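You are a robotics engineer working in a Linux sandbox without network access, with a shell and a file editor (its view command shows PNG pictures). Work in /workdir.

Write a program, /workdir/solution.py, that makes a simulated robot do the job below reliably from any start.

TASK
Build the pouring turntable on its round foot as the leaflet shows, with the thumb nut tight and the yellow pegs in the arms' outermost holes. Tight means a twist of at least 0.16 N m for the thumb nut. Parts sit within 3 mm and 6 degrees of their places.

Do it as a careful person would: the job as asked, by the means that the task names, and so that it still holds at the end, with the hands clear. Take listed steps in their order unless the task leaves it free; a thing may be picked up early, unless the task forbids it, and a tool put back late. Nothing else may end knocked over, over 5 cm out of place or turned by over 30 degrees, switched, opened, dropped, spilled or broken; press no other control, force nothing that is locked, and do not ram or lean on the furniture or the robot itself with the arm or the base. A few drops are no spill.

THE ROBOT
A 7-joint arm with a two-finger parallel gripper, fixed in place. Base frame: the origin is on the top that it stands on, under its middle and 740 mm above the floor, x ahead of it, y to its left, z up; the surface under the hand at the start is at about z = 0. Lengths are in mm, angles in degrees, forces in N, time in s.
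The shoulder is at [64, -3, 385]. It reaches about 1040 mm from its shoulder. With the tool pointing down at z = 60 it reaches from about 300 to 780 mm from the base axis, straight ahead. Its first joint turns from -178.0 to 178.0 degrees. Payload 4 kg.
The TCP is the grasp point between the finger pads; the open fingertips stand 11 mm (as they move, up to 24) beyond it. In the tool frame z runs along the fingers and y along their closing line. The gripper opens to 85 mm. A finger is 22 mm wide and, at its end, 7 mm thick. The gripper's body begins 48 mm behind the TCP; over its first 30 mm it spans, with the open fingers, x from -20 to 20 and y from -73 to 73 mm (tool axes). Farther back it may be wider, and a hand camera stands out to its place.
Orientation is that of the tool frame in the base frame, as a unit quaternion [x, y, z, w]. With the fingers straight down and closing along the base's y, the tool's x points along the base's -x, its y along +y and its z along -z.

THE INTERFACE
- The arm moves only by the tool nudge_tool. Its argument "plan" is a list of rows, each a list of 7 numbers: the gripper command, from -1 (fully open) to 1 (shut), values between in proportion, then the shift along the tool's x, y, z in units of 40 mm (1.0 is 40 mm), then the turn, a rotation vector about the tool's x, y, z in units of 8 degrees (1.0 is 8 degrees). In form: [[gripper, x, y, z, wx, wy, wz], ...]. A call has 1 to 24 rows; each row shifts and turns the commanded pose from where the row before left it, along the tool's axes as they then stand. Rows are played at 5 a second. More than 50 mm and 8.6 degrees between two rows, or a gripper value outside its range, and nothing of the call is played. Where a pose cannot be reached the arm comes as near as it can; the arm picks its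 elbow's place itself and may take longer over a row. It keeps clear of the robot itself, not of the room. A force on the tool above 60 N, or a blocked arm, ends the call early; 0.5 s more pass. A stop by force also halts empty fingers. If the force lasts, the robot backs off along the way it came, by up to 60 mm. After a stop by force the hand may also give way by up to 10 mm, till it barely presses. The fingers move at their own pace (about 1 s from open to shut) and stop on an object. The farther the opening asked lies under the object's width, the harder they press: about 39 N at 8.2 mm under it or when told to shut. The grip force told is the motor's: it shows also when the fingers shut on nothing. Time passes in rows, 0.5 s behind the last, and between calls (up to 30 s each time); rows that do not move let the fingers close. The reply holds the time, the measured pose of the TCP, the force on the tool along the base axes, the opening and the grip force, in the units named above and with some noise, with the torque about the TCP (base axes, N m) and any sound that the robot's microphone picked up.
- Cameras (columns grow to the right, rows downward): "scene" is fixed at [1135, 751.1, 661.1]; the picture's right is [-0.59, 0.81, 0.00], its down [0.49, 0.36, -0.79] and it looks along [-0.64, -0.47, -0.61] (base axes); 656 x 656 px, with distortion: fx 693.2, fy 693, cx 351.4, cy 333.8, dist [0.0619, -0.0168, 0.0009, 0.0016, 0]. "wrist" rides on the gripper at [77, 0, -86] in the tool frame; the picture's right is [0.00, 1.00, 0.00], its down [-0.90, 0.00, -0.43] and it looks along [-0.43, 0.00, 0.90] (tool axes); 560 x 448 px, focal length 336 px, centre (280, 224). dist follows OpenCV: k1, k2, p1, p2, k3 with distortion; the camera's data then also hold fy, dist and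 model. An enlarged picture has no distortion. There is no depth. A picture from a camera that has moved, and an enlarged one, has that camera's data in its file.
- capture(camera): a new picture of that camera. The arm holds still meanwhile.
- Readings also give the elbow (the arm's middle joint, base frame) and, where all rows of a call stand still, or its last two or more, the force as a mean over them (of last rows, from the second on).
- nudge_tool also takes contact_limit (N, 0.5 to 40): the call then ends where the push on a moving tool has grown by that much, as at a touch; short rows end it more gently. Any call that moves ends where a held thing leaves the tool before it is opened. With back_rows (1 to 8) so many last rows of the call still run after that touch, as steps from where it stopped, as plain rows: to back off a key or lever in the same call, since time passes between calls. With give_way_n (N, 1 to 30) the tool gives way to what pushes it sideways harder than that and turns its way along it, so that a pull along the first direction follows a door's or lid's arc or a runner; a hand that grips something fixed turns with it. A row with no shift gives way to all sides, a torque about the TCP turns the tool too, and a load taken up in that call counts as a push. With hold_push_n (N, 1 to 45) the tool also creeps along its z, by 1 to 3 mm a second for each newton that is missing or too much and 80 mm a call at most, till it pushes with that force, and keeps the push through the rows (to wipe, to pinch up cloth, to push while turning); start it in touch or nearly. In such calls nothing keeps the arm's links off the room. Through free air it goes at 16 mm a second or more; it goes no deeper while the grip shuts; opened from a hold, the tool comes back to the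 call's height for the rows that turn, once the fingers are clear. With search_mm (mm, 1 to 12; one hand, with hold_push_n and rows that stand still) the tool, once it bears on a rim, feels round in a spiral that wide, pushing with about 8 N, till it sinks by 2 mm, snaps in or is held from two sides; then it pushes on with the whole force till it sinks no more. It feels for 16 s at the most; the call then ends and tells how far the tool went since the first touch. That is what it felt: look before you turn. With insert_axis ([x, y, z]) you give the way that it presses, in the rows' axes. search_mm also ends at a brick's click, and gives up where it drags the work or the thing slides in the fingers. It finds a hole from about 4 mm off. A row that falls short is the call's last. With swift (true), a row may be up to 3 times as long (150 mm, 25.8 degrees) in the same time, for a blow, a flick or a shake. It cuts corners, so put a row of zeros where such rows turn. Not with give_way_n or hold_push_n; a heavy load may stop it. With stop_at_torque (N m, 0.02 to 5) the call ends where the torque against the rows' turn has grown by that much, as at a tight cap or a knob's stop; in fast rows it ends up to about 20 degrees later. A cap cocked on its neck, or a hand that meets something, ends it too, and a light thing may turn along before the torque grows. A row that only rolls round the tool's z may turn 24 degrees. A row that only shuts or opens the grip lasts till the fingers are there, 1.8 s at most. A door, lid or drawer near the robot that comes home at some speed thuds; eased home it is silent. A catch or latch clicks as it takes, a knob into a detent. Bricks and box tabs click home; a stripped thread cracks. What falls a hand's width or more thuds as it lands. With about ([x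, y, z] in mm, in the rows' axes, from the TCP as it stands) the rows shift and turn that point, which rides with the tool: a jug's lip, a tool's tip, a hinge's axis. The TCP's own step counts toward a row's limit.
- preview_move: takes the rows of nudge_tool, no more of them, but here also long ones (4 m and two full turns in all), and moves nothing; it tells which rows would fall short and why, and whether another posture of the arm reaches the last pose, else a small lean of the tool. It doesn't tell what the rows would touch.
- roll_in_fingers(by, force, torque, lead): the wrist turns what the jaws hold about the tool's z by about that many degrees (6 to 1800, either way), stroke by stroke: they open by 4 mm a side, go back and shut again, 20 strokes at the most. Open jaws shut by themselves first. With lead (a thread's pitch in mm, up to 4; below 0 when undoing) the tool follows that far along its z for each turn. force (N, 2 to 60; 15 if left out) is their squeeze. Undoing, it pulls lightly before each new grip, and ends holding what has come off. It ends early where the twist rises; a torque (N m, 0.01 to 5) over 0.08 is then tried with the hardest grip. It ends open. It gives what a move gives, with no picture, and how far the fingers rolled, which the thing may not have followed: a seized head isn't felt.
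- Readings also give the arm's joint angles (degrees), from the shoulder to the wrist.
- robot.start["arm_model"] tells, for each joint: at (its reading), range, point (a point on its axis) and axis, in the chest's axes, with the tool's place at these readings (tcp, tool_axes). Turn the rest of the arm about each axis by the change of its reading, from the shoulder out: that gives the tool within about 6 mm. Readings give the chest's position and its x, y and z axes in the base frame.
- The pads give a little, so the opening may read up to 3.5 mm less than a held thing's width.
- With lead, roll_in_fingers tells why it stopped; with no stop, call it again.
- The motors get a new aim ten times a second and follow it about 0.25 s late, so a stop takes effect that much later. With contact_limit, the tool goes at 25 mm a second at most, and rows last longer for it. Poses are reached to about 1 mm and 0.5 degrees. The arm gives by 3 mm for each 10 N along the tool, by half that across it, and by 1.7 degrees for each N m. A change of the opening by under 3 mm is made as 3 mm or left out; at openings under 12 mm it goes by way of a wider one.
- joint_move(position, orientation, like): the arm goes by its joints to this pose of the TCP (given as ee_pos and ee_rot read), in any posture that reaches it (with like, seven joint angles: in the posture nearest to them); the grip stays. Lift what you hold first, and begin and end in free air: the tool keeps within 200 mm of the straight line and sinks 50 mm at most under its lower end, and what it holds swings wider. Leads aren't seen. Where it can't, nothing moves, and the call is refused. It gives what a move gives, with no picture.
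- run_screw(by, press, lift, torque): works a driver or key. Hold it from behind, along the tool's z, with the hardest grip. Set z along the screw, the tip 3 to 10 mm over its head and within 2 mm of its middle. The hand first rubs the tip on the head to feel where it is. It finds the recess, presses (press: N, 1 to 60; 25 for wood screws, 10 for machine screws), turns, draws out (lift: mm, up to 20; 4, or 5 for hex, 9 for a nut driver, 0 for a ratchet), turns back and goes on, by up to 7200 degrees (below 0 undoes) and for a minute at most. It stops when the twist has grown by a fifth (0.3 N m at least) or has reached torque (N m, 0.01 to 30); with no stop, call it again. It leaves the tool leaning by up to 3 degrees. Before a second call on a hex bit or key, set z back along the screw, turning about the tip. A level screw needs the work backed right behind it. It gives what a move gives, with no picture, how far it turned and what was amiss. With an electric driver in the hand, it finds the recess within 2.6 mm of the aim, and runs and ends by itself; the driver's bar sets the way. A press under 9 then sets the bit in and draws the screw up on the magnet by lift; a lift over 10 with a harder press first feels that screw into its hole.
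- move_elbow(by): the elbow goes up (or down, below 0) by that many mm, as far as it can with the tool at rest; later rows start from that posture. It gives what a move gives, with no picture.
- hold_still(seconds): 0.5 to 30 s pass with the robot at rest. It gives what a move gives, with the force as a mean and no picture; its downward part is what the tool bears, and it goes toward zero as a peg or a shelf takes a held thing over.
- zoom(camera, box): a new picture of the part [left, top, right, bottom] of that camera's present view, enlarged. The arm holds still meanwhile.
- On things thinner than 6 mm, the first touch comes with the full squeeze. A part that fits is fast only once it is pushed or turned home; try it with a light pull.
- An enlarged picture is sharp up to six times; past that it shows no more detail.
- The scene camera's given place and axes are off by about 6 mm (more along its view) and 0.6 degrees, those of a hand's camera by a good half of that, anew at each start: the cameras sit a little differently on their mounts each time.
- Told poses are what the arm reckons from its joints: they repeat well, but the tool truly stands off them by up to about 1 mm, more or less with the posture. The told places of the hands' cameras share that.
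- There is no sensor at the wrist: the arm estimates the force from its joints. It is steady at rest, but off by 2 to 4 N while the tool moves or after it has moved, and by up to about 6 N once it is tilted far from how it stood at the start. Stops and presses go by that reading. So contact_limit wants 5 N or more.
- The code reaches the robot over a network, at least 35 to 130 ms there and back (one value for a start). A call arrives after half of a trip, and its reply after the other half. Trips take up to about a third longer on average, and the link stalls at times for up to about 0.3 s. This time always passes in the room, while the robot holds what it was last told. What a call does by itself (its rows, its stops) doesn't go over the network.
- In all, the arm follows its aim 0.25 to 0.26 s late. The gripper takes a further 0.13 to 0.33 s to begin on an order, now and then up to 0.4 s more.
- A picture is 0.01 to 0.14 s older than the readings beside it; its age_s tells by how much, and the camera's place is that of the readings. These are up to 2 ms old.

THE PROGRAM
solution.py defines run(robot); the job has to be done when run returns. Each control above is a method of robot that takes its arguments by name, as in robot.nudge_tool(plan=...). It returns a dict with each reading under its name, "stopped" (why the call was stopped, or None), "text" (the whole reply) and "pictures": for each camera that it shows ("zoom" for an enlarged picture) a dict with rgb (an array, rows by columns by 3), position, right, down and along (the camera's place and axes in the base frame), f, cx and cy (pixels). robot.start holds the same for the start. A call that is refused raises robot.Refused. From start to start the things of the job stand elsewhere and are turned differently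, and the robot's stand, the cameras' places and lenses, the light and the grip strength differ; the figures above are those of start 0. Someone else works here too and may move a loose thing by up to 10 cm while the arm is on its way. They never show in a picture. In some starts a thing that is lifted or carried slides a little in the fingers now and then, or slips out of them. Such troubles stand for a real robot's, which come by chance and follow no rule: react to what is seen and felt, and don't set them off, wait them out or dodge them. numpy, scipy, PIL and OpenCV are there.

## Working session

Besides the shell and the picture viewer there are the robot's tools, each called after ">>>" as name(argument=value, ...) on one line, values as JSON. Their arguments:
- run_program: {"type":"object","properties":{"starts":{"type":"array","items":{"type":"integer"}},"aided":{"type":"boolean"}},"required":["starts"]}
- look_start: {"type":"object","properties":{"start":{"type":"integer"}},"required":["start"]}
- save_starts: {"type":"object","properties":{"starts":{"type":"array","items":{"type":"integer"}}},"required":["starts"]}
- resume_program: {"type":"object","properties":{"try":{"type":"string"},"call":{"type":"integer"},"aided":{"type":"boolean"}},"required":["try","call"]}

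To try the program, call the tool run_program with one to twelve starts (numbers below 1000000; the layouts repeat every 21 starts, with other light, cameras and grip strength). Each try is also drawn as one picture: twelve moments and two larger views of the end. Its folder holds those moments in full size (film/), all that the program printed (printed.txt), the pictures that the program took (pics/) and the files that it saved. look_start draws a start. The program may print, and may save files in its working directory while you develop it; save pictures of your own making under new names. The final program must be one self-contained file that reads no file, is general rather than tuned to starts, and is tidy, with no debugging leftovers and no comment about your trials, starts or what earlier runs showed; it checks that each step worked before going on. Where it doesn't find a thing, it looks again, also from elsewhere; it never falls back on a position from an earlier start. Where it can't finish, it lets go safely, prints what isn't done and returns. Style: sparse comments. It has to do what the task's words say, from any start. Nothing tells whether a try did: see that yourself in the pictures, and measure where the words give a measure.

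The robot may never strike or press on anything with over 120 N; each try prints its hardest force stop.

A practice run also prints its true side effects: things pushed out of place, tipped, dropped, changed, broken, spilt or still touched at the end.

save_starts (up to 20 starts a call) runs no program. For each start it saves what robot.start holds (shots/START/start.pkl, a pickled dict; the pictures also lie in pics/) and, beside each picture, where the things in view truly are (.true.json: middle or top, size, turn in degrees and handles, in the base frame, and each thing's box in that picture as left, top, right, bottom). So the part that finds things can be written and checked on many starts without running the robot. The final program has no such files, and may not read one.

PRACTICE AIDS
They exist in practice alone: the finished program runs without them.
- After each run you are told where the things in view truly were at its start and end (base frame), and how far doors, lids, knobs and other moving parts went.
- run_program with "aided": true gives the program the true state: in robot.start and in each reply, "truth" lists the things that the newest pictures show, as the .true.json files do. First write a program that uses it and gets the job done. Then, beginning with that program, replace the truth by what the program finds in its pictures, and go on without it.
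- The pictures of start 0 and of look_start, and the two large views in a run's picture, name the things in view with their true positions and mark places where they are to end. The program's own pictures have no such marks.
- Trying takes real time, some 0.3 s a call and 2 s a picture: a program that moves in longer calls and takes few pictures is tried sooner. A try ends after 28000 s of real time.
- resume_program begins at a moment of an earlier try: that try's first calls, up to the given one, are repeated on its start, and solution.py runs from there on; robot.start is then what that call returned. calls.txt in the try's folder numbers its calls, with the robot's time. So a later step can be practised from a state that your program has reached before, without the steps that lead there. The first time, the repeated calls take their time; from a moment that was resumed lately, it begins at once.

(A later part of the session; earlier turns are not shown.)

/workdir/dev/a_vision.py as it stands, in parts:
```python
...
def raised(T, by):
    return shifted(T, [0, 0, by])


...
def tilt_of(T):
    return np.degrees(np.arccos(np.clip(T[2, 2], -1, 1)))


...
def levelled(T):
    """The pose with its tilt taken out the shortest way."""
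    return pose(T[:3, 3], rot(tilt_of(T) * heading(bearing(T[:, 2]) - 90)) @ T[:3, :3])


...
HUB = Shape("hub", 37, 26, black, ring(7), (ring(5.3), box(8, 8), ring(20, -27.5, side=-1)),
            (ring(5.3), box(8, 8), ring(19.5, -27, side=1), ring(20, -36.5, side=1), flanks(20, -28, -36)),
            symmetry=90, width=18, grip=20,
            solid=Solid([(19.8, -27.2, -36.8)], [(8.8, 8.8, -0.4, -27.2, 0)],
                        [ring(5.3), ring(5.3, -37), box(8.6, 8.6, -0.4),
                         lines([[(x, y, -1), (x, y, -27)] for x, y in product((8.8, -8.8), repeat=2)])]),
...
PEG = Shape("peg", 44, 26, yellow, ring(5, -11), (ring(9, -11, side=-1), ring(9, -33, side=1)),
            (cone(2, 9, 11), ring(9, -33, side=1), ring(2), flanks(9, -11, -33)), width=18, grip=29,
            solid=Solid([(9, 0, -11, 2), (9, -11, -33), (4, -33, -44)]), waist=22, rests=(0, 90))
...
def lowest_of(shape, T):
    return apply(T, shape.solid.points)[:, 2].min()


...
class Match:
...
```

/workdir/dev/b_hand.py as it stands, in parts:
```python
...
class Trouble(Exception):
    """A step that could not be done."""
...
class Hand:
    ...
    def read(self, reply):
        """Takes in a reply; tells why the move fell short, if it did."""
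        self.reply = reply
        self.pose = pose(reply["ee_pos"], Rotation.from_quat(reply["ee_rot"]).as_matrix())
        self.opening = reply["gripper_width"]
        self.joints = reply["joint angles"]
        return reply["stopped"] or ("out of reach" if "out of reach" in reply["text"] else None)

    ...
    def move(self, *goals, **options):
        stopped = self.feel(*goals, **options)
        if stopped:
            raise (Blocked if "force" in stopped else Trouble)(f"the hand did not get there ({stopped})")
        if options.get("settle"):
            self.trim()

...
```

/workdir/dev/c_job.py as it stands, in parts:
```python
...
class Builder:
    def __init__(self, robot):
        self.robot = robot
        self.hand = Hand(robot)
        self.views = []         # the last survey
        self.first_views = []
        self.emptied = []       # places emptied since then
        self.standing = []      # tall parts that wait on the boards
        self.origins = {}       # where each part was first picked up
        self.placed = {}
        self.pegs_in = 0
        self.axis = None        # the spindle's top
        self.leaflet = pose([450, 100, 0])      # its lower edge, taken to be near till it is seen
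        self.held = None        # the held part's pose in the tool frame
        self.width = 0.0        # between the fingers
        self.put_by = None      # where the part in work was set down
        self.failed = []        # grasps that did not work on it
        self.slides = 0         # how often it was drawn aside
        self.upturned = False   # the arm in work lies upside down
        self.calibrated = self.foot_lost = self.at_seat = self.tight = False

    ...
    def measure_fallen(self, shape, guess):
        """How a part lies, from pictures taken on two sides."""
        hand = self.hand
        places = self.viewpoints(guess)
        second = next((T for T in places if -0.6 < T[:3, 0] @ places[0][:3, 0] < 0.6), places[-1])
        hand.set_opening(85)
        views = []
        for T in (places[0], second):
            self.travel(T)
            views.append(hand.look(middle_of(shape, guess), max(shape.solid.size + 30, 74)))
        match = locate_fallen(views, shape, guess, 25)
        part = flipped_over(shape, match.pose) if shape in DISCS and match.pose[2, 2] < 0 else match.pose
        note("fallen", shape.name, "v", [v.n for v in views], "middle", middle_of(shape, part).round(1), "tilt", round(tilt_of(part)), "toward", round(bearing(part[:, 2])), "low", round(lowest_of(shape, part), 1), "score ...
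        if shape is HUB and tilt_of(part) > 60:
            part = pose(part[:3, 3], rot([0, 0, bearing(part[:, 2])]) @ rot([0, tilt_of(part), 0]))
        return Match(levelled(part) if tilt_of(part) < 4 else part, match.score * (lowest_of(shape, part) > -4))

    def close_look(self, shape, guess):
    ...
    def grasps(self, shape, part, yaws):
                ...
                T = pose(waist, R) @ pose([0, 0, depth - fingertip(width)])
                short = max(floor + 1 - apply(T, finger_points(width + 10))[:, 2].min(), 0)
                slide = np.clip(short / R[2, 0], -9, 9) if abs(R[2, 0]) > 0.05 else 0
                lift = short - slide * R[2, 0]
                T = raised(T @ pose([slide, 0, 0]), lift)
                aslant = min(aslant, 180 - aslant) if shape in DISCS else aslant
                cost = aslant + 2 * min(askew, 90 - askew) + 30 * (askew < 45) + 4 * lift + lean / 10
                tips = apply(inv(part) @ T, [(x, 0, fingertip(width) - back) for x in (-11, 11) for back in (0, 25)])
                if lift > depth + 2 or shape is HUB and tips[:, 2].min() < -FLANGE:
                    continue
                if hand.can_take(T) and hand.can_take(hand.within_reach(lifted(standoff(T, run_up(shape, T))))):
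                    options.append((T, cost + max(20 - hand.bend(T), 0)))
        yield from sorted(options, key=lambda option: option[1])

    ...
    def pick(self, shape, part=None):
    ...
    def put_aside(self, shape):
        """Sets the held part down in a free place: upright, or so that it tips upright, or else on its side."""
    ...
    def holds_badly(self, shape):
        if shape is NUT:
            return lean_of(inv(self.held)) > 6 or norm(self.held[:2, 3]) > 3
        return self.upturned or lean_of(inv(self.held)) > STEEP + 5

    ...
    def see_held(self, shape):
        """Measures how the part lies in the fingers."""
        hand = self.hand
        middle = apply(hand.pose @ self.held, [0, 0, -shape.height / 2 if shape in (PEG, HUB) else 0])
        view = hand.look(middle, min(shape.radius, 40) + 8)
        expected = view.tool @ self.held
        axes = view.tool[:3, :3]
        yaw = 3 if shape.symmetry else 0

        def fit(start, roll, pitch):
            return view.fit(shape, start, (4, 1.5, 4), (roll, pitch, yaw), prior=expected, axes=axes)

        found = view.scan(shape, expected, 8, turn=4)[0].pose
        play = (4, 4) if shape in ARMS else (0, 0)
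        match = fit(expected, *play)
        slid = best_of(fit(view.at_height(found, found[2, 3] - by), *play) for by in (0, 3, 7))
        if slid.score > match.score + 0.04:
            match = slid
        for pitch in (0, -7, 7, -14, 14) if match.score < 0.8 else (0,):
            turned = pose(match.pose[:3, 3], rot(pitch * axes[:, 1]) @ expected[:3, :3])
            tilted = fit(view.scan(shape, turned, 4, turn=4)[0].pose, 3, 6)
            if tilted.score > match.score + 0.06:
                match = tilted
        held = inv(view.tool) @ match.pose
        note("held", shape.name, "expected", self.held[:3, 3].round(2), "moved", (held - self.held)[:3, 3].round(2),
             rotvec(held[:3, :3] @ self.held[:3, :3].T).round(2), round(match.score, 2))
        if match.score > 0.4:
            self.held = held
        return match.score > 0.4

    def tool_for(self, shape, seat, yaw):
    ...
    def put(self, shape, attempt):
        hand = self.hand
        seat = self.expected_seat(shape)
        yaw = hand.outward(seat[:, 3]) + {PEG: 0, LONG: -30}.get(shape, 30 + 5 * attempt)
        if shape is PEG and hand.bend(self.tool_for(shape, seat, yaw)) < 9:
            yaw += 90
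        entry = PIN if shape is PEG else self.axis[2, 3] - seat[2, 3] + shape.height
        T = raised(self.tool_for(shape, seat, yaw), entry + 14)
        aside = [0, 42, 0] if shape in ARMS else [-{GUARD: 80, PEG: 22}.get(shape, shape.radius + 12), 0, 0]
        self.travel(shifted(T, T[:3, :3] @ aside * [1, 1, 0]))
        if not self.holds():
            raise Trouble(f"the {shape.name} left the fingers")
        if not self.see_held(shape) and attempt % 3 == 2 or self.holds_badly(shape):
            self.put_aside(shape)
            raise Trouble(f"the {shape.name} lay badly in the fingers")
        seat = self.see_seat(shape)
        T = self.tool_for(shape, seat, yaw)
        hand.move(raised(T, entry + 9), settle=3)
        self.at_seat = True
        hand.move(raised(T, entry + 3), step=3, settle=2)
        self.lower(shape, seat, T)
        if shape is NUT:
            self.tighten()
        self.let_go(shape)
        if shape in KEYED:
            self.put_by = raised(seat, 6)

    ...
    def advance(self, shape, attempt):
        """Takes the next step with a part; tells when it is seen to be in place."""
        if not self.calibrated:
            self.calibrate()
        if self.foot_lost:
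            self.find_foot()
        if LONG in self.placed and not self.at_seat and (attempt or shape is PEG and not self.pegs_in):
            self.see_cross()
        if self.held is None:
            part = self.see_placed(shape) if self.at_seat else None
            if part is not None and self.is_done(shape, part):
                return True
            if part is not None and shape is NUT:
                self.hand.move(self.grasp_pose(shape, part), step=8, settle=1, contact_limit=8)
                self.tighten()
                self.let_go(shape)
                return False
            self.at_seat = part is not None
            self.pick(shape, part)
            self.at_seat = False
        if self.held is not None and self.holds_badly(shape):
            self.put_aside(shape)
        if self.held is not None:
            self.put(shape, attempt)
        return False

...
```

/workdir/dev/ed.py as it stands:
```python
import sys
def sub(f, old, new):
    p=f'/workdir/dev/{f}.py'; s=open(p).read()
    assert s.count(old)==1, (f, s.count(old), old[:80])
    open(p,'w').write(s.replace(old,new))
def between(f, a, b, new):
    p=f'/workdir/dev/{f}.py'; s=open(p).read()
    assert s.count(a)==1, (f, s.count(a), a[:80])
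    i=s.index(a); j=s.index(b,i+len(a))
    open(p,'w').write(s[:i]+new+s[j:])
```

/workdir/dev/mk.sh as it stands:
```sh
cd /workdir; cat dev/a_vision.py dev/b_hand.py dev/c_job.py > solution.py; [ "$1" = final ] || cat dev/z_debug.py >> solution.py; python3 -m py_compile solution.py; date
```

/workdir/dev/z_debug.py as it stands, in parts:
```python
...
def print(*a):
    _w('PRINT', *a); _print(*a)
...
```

```bash
cd /workdir; grep -E '^\*|PRINT' runs/033_start7/log.txt | grep -n -E 'bearing' | cut -c1-190 | sed -n 1,70p
```

```text
35:* ==== install thrust bearing state_1.pkl t 204.9
36:* picked thrust bearing 35.2 [ 0.04 -0.37  0.25] lean 0.0 bend 12.8 part [240.  352.9  19.9] room 47.8 held lean 0
37:* held thrust bearing expected [ 0.29  0.   14.49] moved [-0.32 -0.02 -0.14] [0. 0. 0.] 0.99
38:* DROP thrust bearing 0 row 6 of 7 from [405. 200. 143.] axis [419. 226.] truth [([374.0, 197.0, 21.0], -173.0, 171)] next v 38 t 226.6
39:* ==== install thrust bearing state_1.pkl t 226.6
41:PRINT thrust bearing: the thrust bearing is not where it was seen
42:* fallen thrust bearing v [43, 44] middle [373.2 196.2  20.8] tilt 10 toward -146 low 12.5 score 0.69 [0.78 0.61]
43:* picked thrust bearing 36.0 [0.38 0.29 0.35] lean 11.0 bend 15.5 part [372.4 195.7  26.2] room 4.5 held lean 17
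44:* RESULT thrust bearing 0 True t 276.4
45:* held thrust bearing expected [ 0.23  0.   14.84] moved [0.19 0.22 0.21] [ 3.55 -0.63 -0.  ] 0.86
46:* DROP thrust bearing 1 row 2 of 6 from [323. 279. 175.] axis [419. 226.] truth [([374.0, 240.0, 22.0], -151.0, 9)] next v 46 t 287.9
47:* ==== install thrust bearing state_1.pkl t 287.9
49:* fallen thrust bearing v [49, 50] middle [372.6 240.1  21. ] tilt 9 toward 176 low 13.1 score 0.57 [0.82 0.33]
50:* picked thrust bearing 34.4 [-0.12 -0.07  0.03] lean 0.0 bend 13.3 part [371.8 240.1  26.5] room 5.1 held lean 9
51:* RESULT thrust bearing 1 True t 322.5
52:* held thrust bearing expected [ 0.68 -0.   14.34] moved [-0.8  -0.01 -0.78] [ 0. -0.  0.] 0.96
53:* DROP thrust bearing 2 row 2 of 6 from [322. 275. 175.] axis [419. 226.] truth [([384.0, 277.0, 19.0], 126.0, 171)] next v 52 t 336.0
54:* ==== install thrust bearing state_1.pkl t 336.0
56:* picked thrust bearing 34.4 [ 0.24 -0.1   3.1 ] lean 0.0 bend 17.6 part [382.1 277.6  22.4] room 3.4 held lean 0
57:* held thrust bearing expected [-0.3   0.   17.34] moved [-6.24 -0.33  7.67] [0. 0. 0.] 0.56
58:* down thrust bearing 0 left [ 1.02 -0.4  56.47] short 0
59:* down thrust bearing 1 left [ 1.   -0.04 54.67] short 0
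60:* down thrust bearing 2 left [ 0.47 -0.21 53.97] short 0
61:* down thrust bearing 3 left [ 0.15 -0.13 53.27] short 0
62:* down thrust bearing 4 left [-0.13  0.01 52.77] short 0
63:* down thrust bearing 5 left [ 0.37 -0.21 52.07] short 0
64:* down thrust bearing 6 left [ 0.15  0.42 51.87] short 0
65:* down thrust bearing 7 left [ 0.96  0.33 51.67] short 0
66:PRINT thrust bearing: the thrust bearing did not go down
67:* held thrust bearing expected [-6.55 -0.33 25.01] moved [ 4.92  0.26 -0.47] [  1.25 -12.29   0.  ] 0.75
68:* down thrust bearing 0 left [-0.93 -0.98 42.39] short 0
69:* down thrust bearing 1 left [-0.89 -0.75 40.89] short 0
70:* down thrust bearing 2 left [-0.95 -0.24 42.29] short 0
71:* down thrust bearing 3 left [ 0.38 -0.03 41.69] short 0
72:* down thrust bearing 4 left [-1.1   0.04 35.19] short 0
73:* down thrust bearing 5 left [-0.63 -0.72 38.49] short 0
74:* down thrust bearing 6 left [-1.63  0.65 43.39] short 0
75:* down thrust bearing 7 left [ 0.85  0.99 42.49] short 0
76:PRINT thrust bearing: the thrust bearing did not go down
77:* held thrust bearing expected [-1.62 -0.07 24.54] moved [-4.76 -0.36  6.89] [-0.  0. -0.] 0.56
78:* down thrust bearing 0 left [ 0.37  0.82 46.83] short 0
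79:* down thrust bearing 1 left [ 0.43  0.04 46.53] short 0
80:* down thrust bearing 2 left [ 0.29  0.68 46.43] short 0
81:* down thrust bearing 3 left [-1.74 -1.97 29.83] short 0
82:* down thrust bearing 4 left [-3.03 -0.88 29.73] short 0
83:* down thrust bearing 5 left [-3.11 -1.61 31.33] short 0
84:* down thrust bearing 6 left [-4.12 -0.6  30.13] short 0
85:* down thrust bearing 7 left [-2.24  0.4  29.13] short 0
86:PRINT thrust bearing: the thrust bearing did not go down
87:* held thrust bearing expected [-6.38 -0.43 31.43] moved [-2.25  0.06  3.46] [0. 0. 0.] 0.55
88:* down thrust bearing 0 left [-0.48  0.11 42.37] short 0
89:* down thrust bearing 1 left [ 0.14  0.59 41.97] short 0
90:* down thrust bearing 2 left [ 0.6   0.38 41.77] short 0
91:* down thrust bearing 3 left [-0.49 -0.43 40.77] short 0
92:* down thrust bearing 4 left [-0.29 -0.32 41.07] short 0
93:* down thrust bearing 5 left [ 0.1  -0.55 41.07] short 0
94:* down thrust bearing 6 left [-0.35  0.3  41.07] short 0
95:* down thrust bearing 7 left [-3.17 -0.17 31.77] short 0
96:PRINT thrust bearing: the thrust bearing did not go down
97:* held thrust bearing expected [-8.63 -0.37 34.89] moved [-2.01  0.06 -1.13] [ 3.22 17.38  0.  ] 0.46
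98:* down thrust bearing 0 left [ 0.71 -0.12 41.67] short 0
99:* down thrust bearing 1 left [ 0.73  1.41 40.67] short 0
100:* down thrust bearing 2 left [ 1.86  2.56 39.47] short 0
101:* down thrust bearing 3 left [ 4.41  5.07 35.57] short 0
102:* down thrust bearing 4 left [ 5.52  7.22 22.97] short 0
103:* placed thrust bearing [-0.05  0.14  2.48] 0.29 [0.33 0.16 0.38]
104:* fallen thrust bearing v [69, 70] middle [156.  431.2  15.4] tilt 12 toward 90 low 6.6 score 0.46 [0.5  0.43]
106:* fallen thrust bearing v [74, 75] middle [476.3 292.1  13.4] tilt 28 toward 50 low 0.4 score 0.79 [0.71 0.87]
107:* picked thrust bearing 35.2 [-0.33  0.36  0.18] lean 27.8 bend 80.1 part [477.9 294.1  18.2] room 9.2 held lean 0
108:* held thrust bearing expected [-9.2   0.   16.91] moved [-1.28 -0.3   0.28] [-1.7   1.54  0.  ] 0.99
```

```bash
cd /workdir; cat > dev/t44.py <<'E'
import re,glob,collections,numpy as np
d=collections.defaultdict(list); p=collections.defaultdict(list); dn=collections.defaultdict(list)
for r in sorted(glob.glob('runs/034_*')+glob.glob('runs/020_*')+glob.glob('runs/019_*')):
    if r.endswith('36'): continue
    t=open(r+'/log.txt').read()
    for n,s in re.findall(r'\* held (.*?) expected .* (\S+)\n',t): d[n].append(float(s))
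    for n,s in re.findall(r'\* placed (.*?) \[[^\]]*\] (\S+) ',t): p[n].append(float(s))
    for blk in t.split('==== install')[1:]:
        m=re.findall(r'\* down (.*?) (\d) left',blk)
        if m: dn[m[0][0]].append(len(m))
for n in d: print(n.ljust(15),'held',np.sort(d[n])[:7],np.median(d[n]),'placed',np.sort(p[n])[:6],np.median(p[n]),'downs',sorted(collections.Counter(dn[n]).items()))
E
python3 dev/t44.py; for s in 3 4; do echo == $s; sh dev/dl.sh 033_start$s 2>/dev/null | cut -c1-210 | head -70; done; cat dev/dl.sh
```

```text
brass spacer    held [0.96 0.99 0.99 0.99 0.99 0.99 0.99] 1.0 placed [0.23 0.24 0.68 0.74 0.74 0.74] 0.81 downs [(1, 28)]
thrust bearing  held [0.87 0.91 0.92 0.93 0.94 0.94 0.95] 0.98 placed [0.73 0.73 0.74 0.75 0.77 0.78] 0.815 downs [(1, 12), (2, 12), (3, 4)]
hub             held [0.88 0.95 0.96 0.96 0.96 0.97 0.97] 0.99 placed [0.73 0.8  0.84 0.84 0.84 0.87] 0.91 downs [(1, 26), (2, 2)]
drip guard      held [0.84 0.94 0.94 0.96 0.96 0.98 0.98] 0.99 placed [0.46 0.52 0.53 0.53 0.54 0.54] 0.59 downs [(1, 26), (2, 1), (4, 1)]
short arm       held [0.75 0.75 0.76 0.76 0.77 0.78 0.79] 0.83 placed [0.59 0.68 0.69 0.69 0.71 0.71] 0.76 downs [(1, 28)]
long arm        held [0.9  0.91 0.91 0.93 0.94 0.94 0.95] 0.98 placed [0.67 0.71 0.72 0.72 0.72 0.74] 0.76 downs [(1, 13), (2, 8), (4, 3), (6, 1), (8, 1), (9, 1), (18, 1)]
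steel washer    held [0.96 0.97 0.98 0.99 0.99 1.   1.  ] 1.0 placed [0.81 0.81 0.82 0.83 0.83 0.85] 0.89 downs [(1, 28)]
thumb nut       held [0.84 0.84 0.85 0.86 0.86 0.87 0.87] 0.89 placed [0.72 0.81 0.81 0.82 0.82 0.82] 0.835 downs [(1, 11), (2, 8), (4, 8), (8, 1)]
peg             held [0.82 0.83 0.88 0.88 0.89 0.9  0.9 ] 0.945 placed [0.88 0.94 0.94 0.94 0.95 0.95] 0.98 downs [(1, 102), (2, 7), (3, 2), (4, 1)]
== 3
  1 * DROP peg 0 from [556. 267. 175.] ax [478. 217.] [([1554, 1567, -731], 90)] v 71
  1    picked 18.0 [-0.27 -0.1 0.3 ] lean 0.0 part [678.6 344. 56. ] room 7.4 held lean 0
  1 * DROP peg 1 from [489. 288. 175.] ax [478. 217.] [([463, 360, 9], 90)] v 76
  1    fallen v [79, 80] middle [463.5 359.2 9. ] tilt 91 score 0.85
  1    picked 18.0 [-0.1 -0.42 0.3 ] lean 22.0 part [442.8 351.7 8.8] room 10.4 held lean 75
  1 * set down peg [-0.15 0.2 0.51] [239.2 394.3 18.5] tilt 90 lean 15
  1    fallen v [83, 84] middle [260.4 389. 18.4] tilt 91 score 0.84
  1    picked 18.0 [-0.08 -0.62 -0.01] lean 55.0 part [239.2 394.9 18.2] room 113.9 held lean 36
  1 * set down peg [ 0.06 -0.25 -0.54] [260.6 388.1 52.6] tilt 0 lean 35
  1    picked 18.0 [0.16 0.04 0.43] lean 0.0 part [260.5 388.1 53. ] room 64.2 held lean 0
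  1 * DROP peg 2 from [522. 277. 175.] ax [478. 217.] [([535, 377, 9], 90)] v 89
  1    fallen v [92, 93] middle [535.5 375.6 8.8] tilt 90 score 0.84
  1    picked 17.5 [-0.37 0.03 -0.3 ] lean 55.0 part [515.8 385.4 8.7] room 18.9 held lean 35
  1 * set down peg [-0.63 0.5 -0.42] [259.8 388.8 52.7] tilt 0 lean 35
  1    picked 18.0 [ 0.35 -0. 0.7 ] lean 0.0 part [259.8 388.5 53. ] room 65.1 held lean 0
  1 * DROP peg 3 from [522. 277. 175.] ax [478. 217.] [([626, 270, 9], 90)] v 98
  1    fallen v [102, 103] middle [455.5 125.4 76.1] tilt 40 score 0.2
  1    fallen v [105, 106] middle [392.5 21.4 16.6] tilt 77 score 0.02
  1    picked 17.5 [-0.05 0.11 0.75] lean 3.0 part [673.3 404.1 56. ] room 66.1 held lean 3
  1 * DROP true slip
  1    fallen v [116, 117] middle [455.4 125.2 76.2] tilt 41 score 0.21
  1    fallen v [120, 121] middle [384.3 18.2 7.5] tilt 87 score 0.01
  1    picked 17.5 [-0.03 -0.41 -0.64] lean 3.0 part [673.3 404. 56. ] room 66.0 held lean 3
  1 * DROP peg 5 from [588. 256. 175.] ax [478. 217.] [([603, 462, 9], 90), ([626, 270, 9], 90)] v 128
  1    fallen v [132, 133] middle [457. 125.7 76.2] tilt 44 score 0.17
  1    fallen v [139, 140] middle [626.2 269.3 9.1] tilt 90 score 0.84
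  1 PRINT peg: (out of reach)
  1    picked 17.5 [ 1.85 -0.25 6.24] lean 0.0 part [632.8 290.7 9.2] room 29.8 held lean 90
  1 * set down peg [0.32 0.53 0.09] [239.6 394.7 18.2] tilt 90 lean 0
  1    fallen v [145, 146] middle [261.2 387.1 18.3] tilt 91 score 0.84
  1    picked 17.5 [ 0.51 0.12 -0.05] lean 55.0 part [240. 393.1 18. ] room 112.2 held lean 36
  1 * set down peg [ 0.12 -0.06 1.63] [260.6 388.1 54.8] tilt 0 lean 36
  1    picked 18.0 [-0.1 -0.17 -0.18] lean 0.0 part [261.2 387.6 53. ] room 63.6 held lean 0
  1 * DROP peg 6 from [488. 288. 140.] ax [478. 217.] [([603, 462, 9], 90), ([471, 384, 10], 92)] v 151
  1    fallen v [155, 156] middle [455.5 126.3 77.5] tilt 41 score 0.21
  1    fallen v [162, 163] middle [604.4 461.9 7.9] tilt 89 score 0.8
  1    picked 17.5 [-0.12 0.51 0.63] lean 55.0 part [585.5 473.2 8.2] room 108.7 held lean 34
  1 * set down peg [0.02 0.34 1.75] [260.6 388.7 54.9] tilt 0 lean 34
  1    picked 18.0 [-0.04 0.31 -0.19] lean 0.0 part [259.4 388.8 53. ] room 65.3 held lean 0
== 4
  1 * DROP peg 0 from [422. 206. 175.] ax [401. 224.] [([518, 191, 9], 90)] v 71
  1    picked 18.0 [-0.18 -0.33 -0.21] lean 0.0 part [659.9 355.2 56. ] room 99.2 held lean 0
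  1 * DROP peg 1 from [422. 206. 175.] ax [401. 224.] [([467, 143, 9], 90), ([518, 191, 9], 90)] v 76
  1    fallen v [79, 80] middle [426.5 297.8 44.6] tilt 45 score 0.0
  1    fallen v [82, 83] middle [415. 310.5 77.8] tilt 6 score 0.21
  1    fallen v [89, 90] middle [387.8 137.7 99.1] tilt 7 score 0.47
  1    fallen v [92, 93] middle [517.3 192.1 10.6] tilt 91 score 0.44
  1    fallen v [95, 96] middle [278.2 67. -49.1] tilt 37 score 0.04
  1    fallen v [101, 102] middle [515.8 191.1 9.3] tilt 87 score 0.46
  1    fallen v [104, 105] middle [467.1 143.4 10.8] tilt 88 score 0.69
  1    picked 0.0 [3.58 0.53 5.71] lean 33.0 part [488.9 146. 11.7] room 6.6 held lean 65
  1 PRINT peg: the fingers missed the peg
  1    fallen v [108, 109] middle [465.9 150.6 11.1] tilt 91 score 0.79
  1    picked 34.5 [ 0.08 -0.4 -0.03] lean 22.0 part [487.8 153.3 10.6] room 5.9 held lean 76
  1 PRINT peg: the fingers missed the peg
  1    fallen v [112, 113] middle [459.1 150. 10.7] tilt 91 score 0.77
  1 * turned 12.62394090080025 15.674719455242723 [3.0, -0.1, 2.1] [0.06, 0.58, -0.05]
  1    picked 0.0 [ 1.74 -0.56 4.4 ] lean 33.0 part [480.1 152.3 11.6] room 3.7 held lean 69
  1 PRINT peg: the fingers missed the peg
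  1    fallen v [121, 122] middle [516.7 191. 11.3] tilt 92 score 0.75
  1    picked 18.0 [-0.7 -0.33 -0.27] lean 33.0 part [537. 182.6 10.6] room 7.1 held lean 59
  1 * set down peg [ 0.23 0.5 -0.31] [226.5 414.7 52.8] tilt 0 lean 59
  1    picked 17.7 [-0.67 -0.44 0.15] lean 0.0 part [229.2 414.3 52.9] room 77.1 held lean 0
  1 * DROP peg 2 from [271. 203. 141.] ax [401. 224.] [([461, 155, 9], 90), ([158, 131, 9], 90)] v 127
  1    fallen v [130, 131] middle [395.9 284.4 45.9] tilt 85 score 0.0
  1    fallen v [133, 134] middle [394.6 312.1 77.7] tilt 6 score 0.39
  1    fallen v [140, 141] middle [330.9 78. -11.6] tilt 52 score 0.02
  1    fallen v [143, 144] middle [157.6 131.3 11. ] tilt 91 score 0.88
  1    picked 0.0 [0.1 0.03 2.15] lean 44.0 part [177.1 141.3 10.7] room 23.6 held lean 61
  1 PRINT peg: the fingers missed the peg
  1    fallen v [147, 148] middle [154.6 137.6 10.8] tilt 90 score 0.85
  1 PRINT peg: (out of reach)
  1    picked 0.0 [0.52 1.69 6. ] lean 33.0 part [174.1 146.8 9.8] room 5.8 held lean 59
  1 PRINT peg: the fingers missed the peg
  1    fallen v [155, 156] middle [446. 326.1 90.7] tilt 82 score 0.0
  1    fallen v [158, 159] middle [394. 311.4 78.2] tilt 9 score 0.34
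  1    fallen v [165, 166] middle [325.4 82. -38.2] tilt 14 score 0.01
  1    fallen v [168, 169] middle [396.4 312.7 99.2] tilt 6 score 0.48
  1    fallen v [171, 172] middle [408.9 149.9 109.3] tilt 81 score 0.28
  1    fallen v [177, 178] middle [404.6 130.6 89.9] tilt 76 score 0.3
  1    fallen v [181, 182] middle [401.7 138.2 79.3] tilt 14 score 0.25
  1    fallen v [187, 188] middle [460.6 155.1 10.9] tilt 91 score 0.82
  1    picked 0.0 [ 3.86 -1.77 6.01] lean 33.0 part [482.2 159.4 10.4] room 2.5 held lean 68
  1 PRINT peg: the fingers missed the peg
  1    fallen v [191, 192] middle [462. 155.7 10.5] tilt 91 score 0.78
  1    picked 16.5 [ 0.85 -1.4 0.3 ] lean 22.0 part [482.6 163.4 10.1] room 1.8 held lean 91
  1 * set down peg [ 0.27 -0.29 1.58] [204.9 417.9 19.7] tilt 90 lean 1
  1    fallen v [195, 196] middle [226. 414. 19.6] tilt 90 score 0.79
  1    picked 17.7 [-0.13 -0.07 -0.26] lean 55.0 part [204.4 418. 19.5] room 120.2 held lean 35
  1 * set down peg [0.36 0.03 0.36] [226.5 414.1 53.6] tilt 1 lean 35
  1    picked 18.0 [ 0.1 0.06 -0.34] lean 0.0 part [228.8 414.2 52.9] room 77.9 held lean 0
  1 * DROP peg 3 from [309. 201. 175.] ax [401. 224.] [([194, 74, 9], 90), ([156, 134, 9], 90)] v 201
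  1    fallen v [204, 205] middle [399.7 291.6 45.2] tilt 92 score 0.0
  1    fallen v [207, 208] middle [255.5 132.7 105. ] tilt 63 score 0.0
  1    fallen v [210, 211] middle [196.3 72.8 9.1] tilt 81 score 0.45
  1    fallen v [216, 217] middle [301.4 65. -43.7] tilt 53 score 0.03
  1    fallen v [219, 220] middle [197.3 73.3 10.2] tilt 81 score 0.44
  1    fallen v [222, 223] middle [155.3 132.4 10.2] tilt 86 score 0.61
  1    picked 0.0 [0.62 1.45 6.49] lean 33.0 part [176.9 136.8 11.7] room 12.3 held lean 54
  1 PRINT peg: the fingers missed the peg
  1    fallen v [226, 227] middle [155.3 124.5 11.3] tilt 89 score 0.72
  1    picked 18.0 [ 0.45 -0.26 -0.47] lean 33.0 part [177. 121.1 11.8] room 7.2 held lean 56
  1 * set down peg [0.12 0.29 0.25] [226.4 414.6 53.4] tilt 0 lean 56
  1    picked 18.0 [-0.36 0.27 0.05] lean 0.0 part [227.5 414.2 53. ] room 79.5 held lean 0
  1 * DROP peg 4 from [271. 204. 140.] ax [401. 224.] [([194, 74, 9], 90), ([243, 221, 18], 90)] v 232
  1    fallen v [235, 236] middle [242.6 220.5 19.3] tilt 90 score 0.62
  1    picked 44.1 [ 0.03 0.16 -0.02] lean 33.0 part [224.9 207.5 19.4] room 12.0 held lean 90
  1 * set down peg [ 0.57 -0.38 1.33] [205. 417. 19.4] tilt 90 lean 0
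  1    fallen v [239, 240] middle [226.3 414.9 19.5] tilt 90 score 0.62
  1    picked 17.7 [-0.08 -0.12 -0.02] lean 55.0 part [248.1 412.3 19.3] room 5.7 held lean 35
#!/bin/sh
grep -E '^\*|PRINT' runs/$1/log.txt | sed -e 's/: the force on the tool changed by as much as was asked.*/ FORCE/; s/np.float64//g; s/the hand did not get there//' | grep -A900 -m1 'DROP' | grep -vE '^\* (held|shank|down|placed|any|flat|====|RESULT)' | python3 -c "
import sys,re
for l in sys.stdin:
    m=re.match(r'(\* DROP.*? \d) row.*from (\[.*?\]) axis (\[.*?\]) truth (.*) next (v \d+)',l)
    if m: l=f'{m[1]} from {m[2]} ax {m[3]} ' + str([(list(map(int,t[0])),t[2]) for t in eval(m[4]) if 'peg' not in m[1] or t[2]>5]) + f' {m[5]}\n'
    m=re.match(r'\* fallen .* (v \[.*?\]) (middle.*tilt \d+) .*(score \S+)',l)
    if m: l=f'   fallen {m[1]} {m[2]} {m[3]}\n'
    m=re.match(r'\* picked \D*(\S+) (\[.*?\]) (lean \S+) .* (part .*)',l)
    if m: l=f'   picked {m[1]} {m[2]} {m[3]} {m[4]}\n'
    sys.stdout.write(re.sub(r'(?<=\S) +',' ',l)[:170].rstrip()+'\n')
" | uniq -c | cut -c5-
```

```bash
cd /workdir; grep -B7 'picked peg 0.0' runs/033_start4/log.txt | grep -vE 'fit v|scan v' | sed 's/the force on the tool changed by as much as was asked.*/FORCE/' | cut -c1-175 | head -48; grep -c "left the tool" runs/019*/log.txt runs/020*/log.txt runs/034*/log.txt | awk -F: '{s+=$2} END {print s, NR}'; grep -h "PRINT.*left the" runs/0[01]*/log.txt runs/020*/log.txt runs/034*/log.txt | cut -d: -f1 | sort | uniq -c
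```

```text
* fallen peg v [104, 105] middle [467.1 143.4  10.8] tilt 88 toward 7 low 1.4 score 0.69 [0.58 0.81]
  >> t 717.8 [517.5, 95.8, 175.3] yaw 12 F [-0.2, 1.8, 2.3] w 28.5 j [0, 54, 2, 74, -21, 80, 17] 
  >> t 723.7 [483.1, 122.7, 67.9] yaw 12 F [0.3, 1.2, 1.3] w 28.5 j [2, 61, 1, 82, -24, 64, 21] 
  >> t 724.7 [483.2, 122.7, 68.0] yaw 12 F [0.3, 1.2, 1.3] w 28.5 j [2, 61, 1, 82, -24, 64, 21] 
  >> t 726.5 [469.2, 133.8, 41.9] yaw 12 F [0.5, 1.5, 1.6] w 28.5 j [3, 64, 1, 84, -25, 60, 22] 
  >> t 727.6 [466.9, 136.3, 35.0] yaw 12 F [0.0, -0.2, 3.1] w 28.5 j [3, 64, 1, 84, -25, 59, 22] 
  >> t 729.5 [469.9, 136.4, 40.8] yaw 12 F [0.6, 1.3, 2.3] w 0.0 j [3, 64, 0, 84, -25, 59, 22] !! ['stopped in row 1: the held thing left the tool; the commanded pose is now t
* picked peg 0.0 [3.58 0.53 5.71] lean 33.0 bend 56.4 part [488.9 146.   11.7] room 6.6 held lean 65
--
  >> t 826.3 [509.5, 102.8, 175.3] yaw 12 F [0.1, 0.1, 2.9] w 27.9 j [-5, 54, -10, 75, -12, 76, 10] 
  >> t 827.3 [509.9, 102.6, 175.5] yaw 12 F [0.2, 0.0, 2.3] w 27.9 j [-5, 54, -10, 75, -12, 77, 10] 
  >> t 833.2 [474.1, 128.6, 69.3] yaw 12 F [0.6, 1.5, 2.0] w 27.9 j [-3, 62, -10, 83, -13, 60, 12] 
  >> t 834.1 [474.5, 129.8, 69.4] yaw 12 F [-0.2, 1.1, 2.4] w 27.9 j [-3, 62, -10, 83, -13, 60, 12] 
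  >> t 835.9 [461.0, 139.3, 43.5] yaw 13 F [2.4, 0.1, 2.7] w 27.9 j [-2, 64, -11, 85, -13, 56, 13] 
  >> t 837.1 [457.7, 140.7, 36.6] yaw 13 F [-0.1, -0.7, 2.8] w 27.9 j [-2, 64, -11, 86, -13, 55, 13] 
  >> t 838.6 [459.4, 141.3, 41.0] yaw 13 F [1.1, -0.3, 9.0] w 0.0 j [-2, 64, -11, 85, -13, 56, 13] 
* picked peg 0.0 [ 1.74 -0.56  4.4 ] lean 33.0 bend 55.4 part [480.1 152.3  11.6] room 3.7 held lean 69
--
  >> t 1030.0 [236.2, 125.6, 175.3] yaw -101 F [0.0, 3.1, 1.0] w 27.9 j [72, 53, 62, 119, -35, 74, -90] 
  >> t 1032.6 [242.2, 97.5, 174.9] yaw -143 F [-0.2, 2.2, 2.1] w 27.9 j [44, 60, 63, 119, -44, 89, -99] 
  >> t 1039.1 [188.7, 114.4, 64.1] yaw -144 F [0.4, -0.1, 1.5] w 27.9 j [44, 74, 51, 126, -61, 77, -90] 
  >> t 1040.0 [188.8, 114.5, 64.2] yaw -144 F [0.4, -0.1, 1.5] w 27.9 j [44, 74, 51, 126, -61, 77, -90] 
  >> t 1041.8 [168.0, 121.4, 41.9] yaw -143 F [0.7, -0.2, 1.6] w 27.9 j [46, 77, 48, 128, -66, 75, -89] 
  >> t 1043.0 [162.4, 123.4, 36.3] yaw -143 F [0.7, 1.4, 2.5] w 27.9 j [46, 78, 47, 128, -67, 74, -88] 
  >> t 1044.7 [162.8, 123.0, 38.4] yaw -143 F [1.8, 0.5, 8.3] w 0.0 j [46, 77, 47, 128, -67, 74, -88] 
* picked peg 0.0 [0.1  0.03 2.15] lean 44.0 bend 28.0 part [177.1 141.3  10.7] room 23.6 held lean 61
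--
  >> t 1097.4 [203.5, 186.8, 243.2] yaw 170 F [-0.5, 2.1, 1.6] w 28.5 j [5, 18, -53, 130, 16, 46, 99] 
  >> t 1099.3 [203.8, 186.1, 174.6] yaw 169 F [-0.4, 1.2, -0.2] w 28.5 j [18, 47, -42, 114, 21, 63, 99] 
  >> t 1105.3 [169.8, 159.6, 67.5] yaw 169 F [0.6, 0.8, 2.4] w 28.5 j [24, 59, -33, 122, 32, 43, 91] 
  >> t 1106.2 [169.2, 158.9, 67.6] yaw 169 F [0.8, 0.6, 2.9] w 28.5 j [24, 59, -33, 122, 32, 43, 91] 
  >> t 1108.0 [157.2, 148.1, 41.1] yaw 169 F [1.4, 1.1, -0.3] w 28.5 j [25, 62, -29, 124, 36, 37, 88] 
  >> t 1109.2 [153.7, 145.5, 34.1] yaw 169 F [0.7, 0.7, 0.7] w 28.5 j [26, 63, -28, 124, 37, 35, 88] 
  >> t 1110.5 [153.7, 147.0, 40.6] yaw 169 F [-1.6, 4.3, 19.3] w 0.0 j [26, 63, -29, 124, 36, 37, 88] 
* picked peg 0.0 [0.52 1.69 6.  ] lean 33.0 bend 29.1 part [174.1 146.8   9.8] room 5.8 held lean 59
--
* fallen peg v [187, 188] middle [460.6 155.1  10.9] tilt 91 toward 11 low 1.7 score 0.82 [0.77 0.86]
  >> t 1305.9 [514.7, 111.2, 176.0] yaw 16 F [-1.1, -0.1, 1.5] w 27.6 j [-3, 55, -9, 72, -12, 79, 12] 
  >> t 1311.9 [477.9, 136.4, 68.6] yaw 16 F [0.0, 2.0, 1.9] w 27.6 j [-1, 63, -9, 80, -12, 63, 14] 
  >> t 1312.9 [477.4, 135.5, 67.8] yaw 16 F [-0.7, 2.0, 1.5] w 27.6 j [-1, 63, -9, 80, -12, 63, 14] 
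  >> t 1314.7 [463.3, 145.2, 41.8] yaw 16 F [0.7, 2.8, 0.3] w 27.6 j [0, 64, -10, 83, -13, 58, 14] 
  >> t 1315.8 [461.1, 147.7, 35.6] yaw 16 F [0.9, 2.1, 1.8] w 27.6 j [0, 65, -10, 84, -13, 57, 14] 
  >> t 1317.2 [464.3, 145.8, 41.4] yaw 16 F [1.1, -1.6, 13.6] w 0.0 j [0, 64, -10, 84, -13, 57, 14] 
* picked peg 0.0 [ 3.86 -1.77  6.01] lean 33.0 bend 57.7 part [482.2 159.4  10.4] room 2.5 held lean 68
--
* fallen peg v [222, 223] middle [155.3 132.4  10.2] tilt 86 toward 11 low 0.5 score 0.61 [0.37 0.84]
  >> t 1571.5 [214.6, 168.4, 174.4] yaw -24 F [-0.1, 1.3, 0.2] w 27.9 j [21, 40, -24, 116, 7, 57, -69] 
  >> t 1577.5 [176.1, 149.6, 67.0] yaw -24 F [0.6, 1.8, 1.1] w 27.9 j [26, 55, -19, 124, 13, 35, -73] 
15 30
      2 PRINT brass spacer
      1 PRINT drip guard
      1 PRINT hub
      3 PRINT long arm
      1 PRINT peg
      1 PRINT short arm
      3 PRINT steel washer
      3 PRINT thrust bearing
```

```bash
cd /workdir; for r in runs/034_* runs/020_* runs/019_*; do echo "$(basename $r) $(grep -m1 'held thumb' $r/log.txt | cut -d'[' -f3,4 | tr -s ' ') N: $(grep '\* down thumb' $r/log.txt | awk '{gsub(/[\[\]]/," "); printf "%s ", $(NF-2)}') | B: $(grep '\* down thrust' $r/log.txt | awk '{gsub(/[\[\]]/," "); printf "%s ", $(NF-2)}') | P: $(grep '\* down peg' $r/log.txt | awk '{gsub(/[\[\]]/," "); printf "%s ", $(NF-2)}')"; done
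```

```text
034_start30  0.05 -0.1 -0.05] [-0. -0. 0.] 0.94 N: 7.45  | B: 0.39  | P: -2.07 -1.99 -1.81 -2.38 
034_start31  0.33 -0.36 -0.05] [-0. 0. 0.] 0.92 N: 7.12  | B: 49.48 0.18  | P: -1.46 -1.38 -2.2 -1.49 
034_start32 -0.58 -0.09 0.8 ] [-0. 0. 0.] 0.86 N: 9.58 9.48 9.88 9.18 9.28 9.28 9.98 6.38  | B: 47.39 -0.41  | P: 3.26 3.96 3.16 -1.54 -1.5 -2.36 -1.4 
034_start33 -0.18 0.16 0.32] [0. 0. 0.] 0.93 N: 7.01  | B: 47.61 0.11  | P: -1.8 -1.78 -2.25 1.32 
034_start34  0.15 0.08 -0.11] [ 0. -0. -0.] 0.95 N: 10.53 7.43  | B: 0.61  | P: 3.55 -1.55 -1.52 -2.29 -1.57 
034_start35 -0.48 0.05 0.68] [-0. -0. -0.] 0.88 N: 9.99 9.39 10.29 6.49  | B: -0.37  | P: -1.39 -1.91 -1.86 0.15 
034_start36  N:  | B: 47.54 0.04  | P: 
034_start37 -0.59 0.11 0.57] [ 0. -0. -0.] 0.91 N: 9.59 6.79  | B: 47.99 44.89 0.09  | P: -0.89 -1.67 -2.12 -2.29 
034_start38 -0.8 -0.18 0.58] [-0. 0. 0.] 0.91 N: 10.15 9.85 10.65 6.65  | B: -0.3  | P: 2.66 -1.54 -1.73 -1.82 -1.95 
034_start39 -0.66 -0.01 1.1 ] [0. 0. 0.] 0.87 N: 9.66 9.46 9.46 6.16  | B: -0.51  | P: 2.53 -1.77 -2.2 -1.87 -1.49 
034_start40  0.09 -0.01 0.19] [ 0. -0. -0.] 0.84 N: 7.07  | B: -0.13  | P: -1.87 -1.53 -1.51 0.18 
034_start42 -0.41 -0.29 0.66] [-0. -0. 0.] 0.89 N: 6.82  | B: 47.06 -0.34  | P: -1.67 -1.64 -1.91 -1.97 
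020_start17 -0.3 -0.12 0.09] [-0. 0. 0.] 0.92 N: 10.36 10.06 11.06 7.16  | B: 0.11  | P: -2.02 -1.48 -1.48 -1.4 
020_start18 -0.15 0.28 0.24] [-0. -0. 0.] 0.88 N: 10.02 7.02  | B: 49.38 0.28  | P: -2.06 -1.66 -2.08 -1.83 
020_start19  N:  | B:  | P: 
020_start21 -0.12 0.06 0.29] [ 0. 0. -0.] 0.89 N: 9.78 7.18  | B: 45.32 -0.08  | P: 3.92 -2.08 -1.96 -2.4 -1.88 
020_start22  0.04 -0.1 -0.17] [-0. -0. -0.] 0.98 N: 7.32  | B: 49.29 47.69 0.49  | P: -1.98 -1.61 -1.87 -1.72 
020_start23 -0.64 0.12 0.47] [ 0. -0. -0.] 0.85 N: 9.97 6.97  | B: 46.36 0.06  | P: 3.96 2.76 -1.34 -0.99 -1.8 -2.39 
020_start24 -0.55 -0.17 0.21] [-0. 0. -0.] 0.89 N: 9.83 10.23 9.43 7.03  | B: 46.81 0.11  | P: 2.88 -2.02 -1.63 0.78 -2.05 
020_start25 0.12 0.09 0.17] [ 0. -0. 0.] 0.88 N: 7.07  | B: 47.11 0.11  | P: 3.61 3.41 -1.99 -2.33 -1.64 -1.93 
020_start26 -0.73 -0.02 0.59] [0. 0. 0.] 0.89 N: 9.67 9.77 9.77 6.47  | B: 48.03 46.33 -0.47  | P: -1.35 -1.82 1.18 -1.41 
020_start27 -0.25 -0.05 0.35] [-0. 0. 0.] 0.93 N: 9.99 9.79 10.49 6.99  | B: 0.32  | P: -1.57 -2.13 -2.7 -1.81 
020_start28 0.03 0.01 0.01] [ 0. -0. -0.] 0.87 N: 7.29  | B: 0.35  | P: -1.64 -2.31 -2.05 -1.96 
020_start29  0.02 -0.21 0.33] [-0. -0. 0.] 0.93 N: 7.09  | B: 0.06  | P: -1.29 -1.71 -1.78 -1.6 
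019_start10 -0.48 0.11 0.55] [ 0. -0. 0.] 0.86 N: 9.72 6.72  | B: 48.77 -0.03  | P: 2.77 -0.83 -1.63 -2.73 -2.16 
019_start11  0.03 -0.09 0.48] [-0. 0. -0.] 0.84 N: 9.58 6.88  | B: 46.4 -0.1  | P: -1.96 -1.87 -2.09 -2.34 
019_start12 -0.22 0.01 0.16] [0. 0. 0.] 0.89 N: 7.18  | B: 46.76 0.16  | P: -2.62 -1.93 -1.32 -2.5 
019_start13  0.16 -0.03 0.07] [-0. 0. 0.] 0.94 N: 7.59  | B: 0.45  | P: -2.08 -2.21 -1.85 -2.06 
019_start14 -0.07 0.28 0.22] [ 0. -0. 0.] 0.91 N: 9.83 7.13  | B: 0.11  | P: -1.27 -1.42 -2.51 -1.48 
019_start16 -0.11 0.07 0.55] [0. 0. 0.] 0.88 N: 9.8 10.1 9.9 6.6  | B: 48.39 46.69 -0.11  | P: 3.3 -1.3 -1.41 -1.65 -1.76 
```

```bash
cd /workdir; cat > /tmp/e.py <<'E'
exec(open('/workdir/dev/ed.py').read())
sub('c_job','''        if match.score > 0.4:
            self.held = held
        return match.score > 0.4
''','''        if match.score > 0.4:
            self.held = held
        return match.score > 0.7
''')
sub('c_job','''"""Measures how the part lies in the fingers."""''','''"""Measures how the part lies in the fingers; tells if the measure is sure."""''')
sub('c_job','''        if not self.see_held(shape) and attempt % 3 == 2 or self.holds_badly(shape):
''','''        sure = self.see_held(shape)
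        if self.holds_badly(shape) or self.lowerings >= (2 if sure else 1):
''')
sub('c_job','''        self.at_seat = True
        hand.move(raised(T, entry + 3), step=3, settle=2)
''','''        self.at_seat = True
        self.lowerings += 1
        hand.move(raised(T, entry + 3), step=3, settle=2)
''')
sub('c_job','''            self.pick(shape, part)
            self.at_seat = False
''','''            self.pick(shape, part)
            self.at_seat, self.lowerings = False, 0
''')
sub('c_job','''            self.put_aside(shape)
            raise Trouble(f"the {shape.name} lay badly in the fingers")''','''            self.put_aside(shape)
            self.at_seat = False
            raise Trouble(f"the {shape.name} lay badly in the fingers")''')
sub('c_job','''        self.upturned = False   #''','''        self.lowerings = 0      # how often it was tried at its seat in this grip
        self.upturned = False   #''')
sub('c_job','''                if lift > depth + 2 or shape is HUB''','''                if lift > depth + (-1 if shape is PEG else 2) or shape is HUB''')
sub('c_job','''        return Match(levelled(part) if tilt_of(part) < 4 else part, match.score * (lowest_of(shape, part) > -4))
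''','''        part = levelled(part) if tilt_of(part) < 4 else part
        low = lowest_of(shape, part)
        return Match(raised(part, -low) if abs(low) < 3 else part, match.score * (low > -4))
''')
E
python3 /tmp/e.py; sh dev/mk.sh; grep -n "self.rise()\|self.recover" dev/c_job.py; cat dev/drops_cfg.py; cat dev/drops.py
```

```text
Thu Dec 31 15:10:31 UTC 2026
121:            self.rise()
381:                self.rise()
627:        self.rise()
942:        self.rise()
962:                self.recover()
977:        self.rise()
def choose(rng, b):
    import os
    n = len([d for d in os.listdir('/workdir/dev/cnt')]); open(f'/workdir/dev/cnt/{os.getpid()}_{n}', 'w')
    sets = [{PEG: 7}, {PEG: 7}, {WASHER: 3, NUT: 4}, {SPACER: 4, BEARING: 3}, {PEG: 7}, {HUB: 5}, {SHORT: 3, LONG: 3}, {WASHER: 3, NUT: 4}]
    return dict(sets[n % len(sets)])
LAST = 6
# injected drops, for practice runs with aid only
import random, os
_rng = random.Random(os.getpid() + int(_time.time()))
_cfg = {}
exec(open('/workdir/dev/drops_cfg.py').read(), globals(), _cfg)
_NAMES = {SPACER: 'spacer', BEARING: 'bearing', HUB: 'hub', GUARD: 'guard', SHORT: 'short', LONG: 'long', WASHER: 'washer', NUT: 'nut', PEG: 'peg'}
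class _Held(Exception): pass
def _truth(shape):
    t = robot.capture(camera='scene')
    return t, [(x['centre'], x['yaw'], x['tilt']) for x in t.get('truth', []) if _NAMES[shape] in x['name']]
def _drop(b, shape, k):
    hand = b.hand
    o = b.origins[shape]
    b.travel(hand.within_reach(pose([min(o[0, 3], 760), o[1, 3], CRUISE], b.tool_for(shape, b.expected_seat(shape), hand.outward(b.axis[:, 3]) + 30)[:3, :3])))
    seat = b.expected_seat(shape)
    yaw = hand.outward(seat[:, 3]) + {PEG: 0, LONG: -30}.get(shape, 30)
    entry = PIN if shape is PEG else b.axis[2, 3] - seat[2, 3] + shape.height
    T = raised(b.tool_for(shape, seat, yaw), entry + 14)
    aside = [0, 42, 0] if shape in ARMS else [-{GUARD: 80, PEG: 22}.get(shape, shape.radius + 12), 0, 0]
    goal = shifted(T, T[:3, :3] @ aside * [1, 1, 0])
    poses = hand.path(hand.aim, raised(goal, max(CRUISE - goal[2, 3], 0)), hand.joints[6], 40)[0] + [goal]
    row = _rng.randrange(max(len(poses) - _cfg.get('LAST', 99), 0), len(poses))
    poses = poses[:row + 4]
    chain = [hand.aim] + poses
    plan = [[1.0 if i < row else float(1 - (b.width + 16) / 42.5), *map(float, s[:3, 3] / 40), *map(float, rotvec(s[:3, :3]) / 8)] for i, s in enumerate(inv(a) @ c for a, c in zip(chain, chain[1:]))]
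    hand.read(robot.nudge_tool(plan=plan[:24])); hand.aim = hand.pose; hand.set_opening(b.width + 16)
    hand.read(robot.hold_still(seconds=3))
    b.recover()
    t, tr = _truth(shape)
    _w('* DROP', shape.name, k, 'row', row, 'of', len(poses), 'from', chain[min(row + 1, len(chain) - 1)][:3, 3].round(0), 'axis', b.axis[:2, 3].round(0), 'truth', tr, 'next v', _n[0] + 1, 't', hand.reply['t'])
def drop_test(b):
    plan = _cfg['choose'](_rng, b)
    todo = [s for s in STACK + (PEG,) * 4][len(b.placed):]
    real_put = Builder.put
    def held(self, shape, attempt):
        self.travel(pose([300, 330, CRUISE], self.hand.aim[:3, :3])) if 0 else None
        raise _Held
    res = []
    for shape in todo:
        n = plan.pop(shape, 0)
        if shape is PEG and n:
            for _ in range(_rng.randrange(1, 4)): b.install(PEG)
        for k in range(n):
            Builder.put = held
            try:
                b.install(shape); ok = False
            except _Held: ok = True
            Builder.put = real_put
            if k: res.append((shape.name, ok)); _w('* RESULT', shape.name, k - 1, ok, 't', b.hand.reply['t'])
            if not ok: _print('DROPTEST', res); return
            b.see_held(shape); b.origins.setdefault(shape, b.hand.pose)
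            try: _drop(b, shape, k)
            except Trouble: b.recover(); _w('* DROP true slip')
        if shape is NUT and n and not plan:
            def fake(self):
                self.held = None; raise _Held
            Builder.tighten = fake
        try: ok = b.install(shape)
        except _Held: ok = True; plan.clear()
        if n: res.append((shape.name, ok)); _w('* RESULT', shape.name, n - 1, ok, 't', b.hand.reply['t'])
        if not ok or not plan: break
    _print('DROPTEST', res)
def flip_test(b):
    b.calibrate()
    real_put = Builder.put
    def held(self, shape, attempt): raise _Held
    res = []
    for shape in (SHORT, LONG):
        b.pick(shape); b.put_aside(shape)
        b.upturned = True
        b.turn_over(shape, b.put_by)
        _w('* DROP', shape.name, _truth(shape)[1])
        Builder.put = held
        try: b.install(shape); ok = False
        except _Held: ok = True
        _w('* RESULT', shape.name, ok, _truth(shape)[1]); res.append((shape.name, ok))
        if not ok: break
        o = b.origins[shape]; T = b.tool_for(shape, o, b.hand.outward(o[:, 3]) + 70); T = b.hand.within_reach(raised(T, 2))
        b.travel(raised(T, 15)); b.hand.move(T, step=5); b.held = None; b.hand.grip(45); b.rise()
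    _print('FLIPTEST', res)
if _cfg.get('FLIP'): drop_test = flip_test
```

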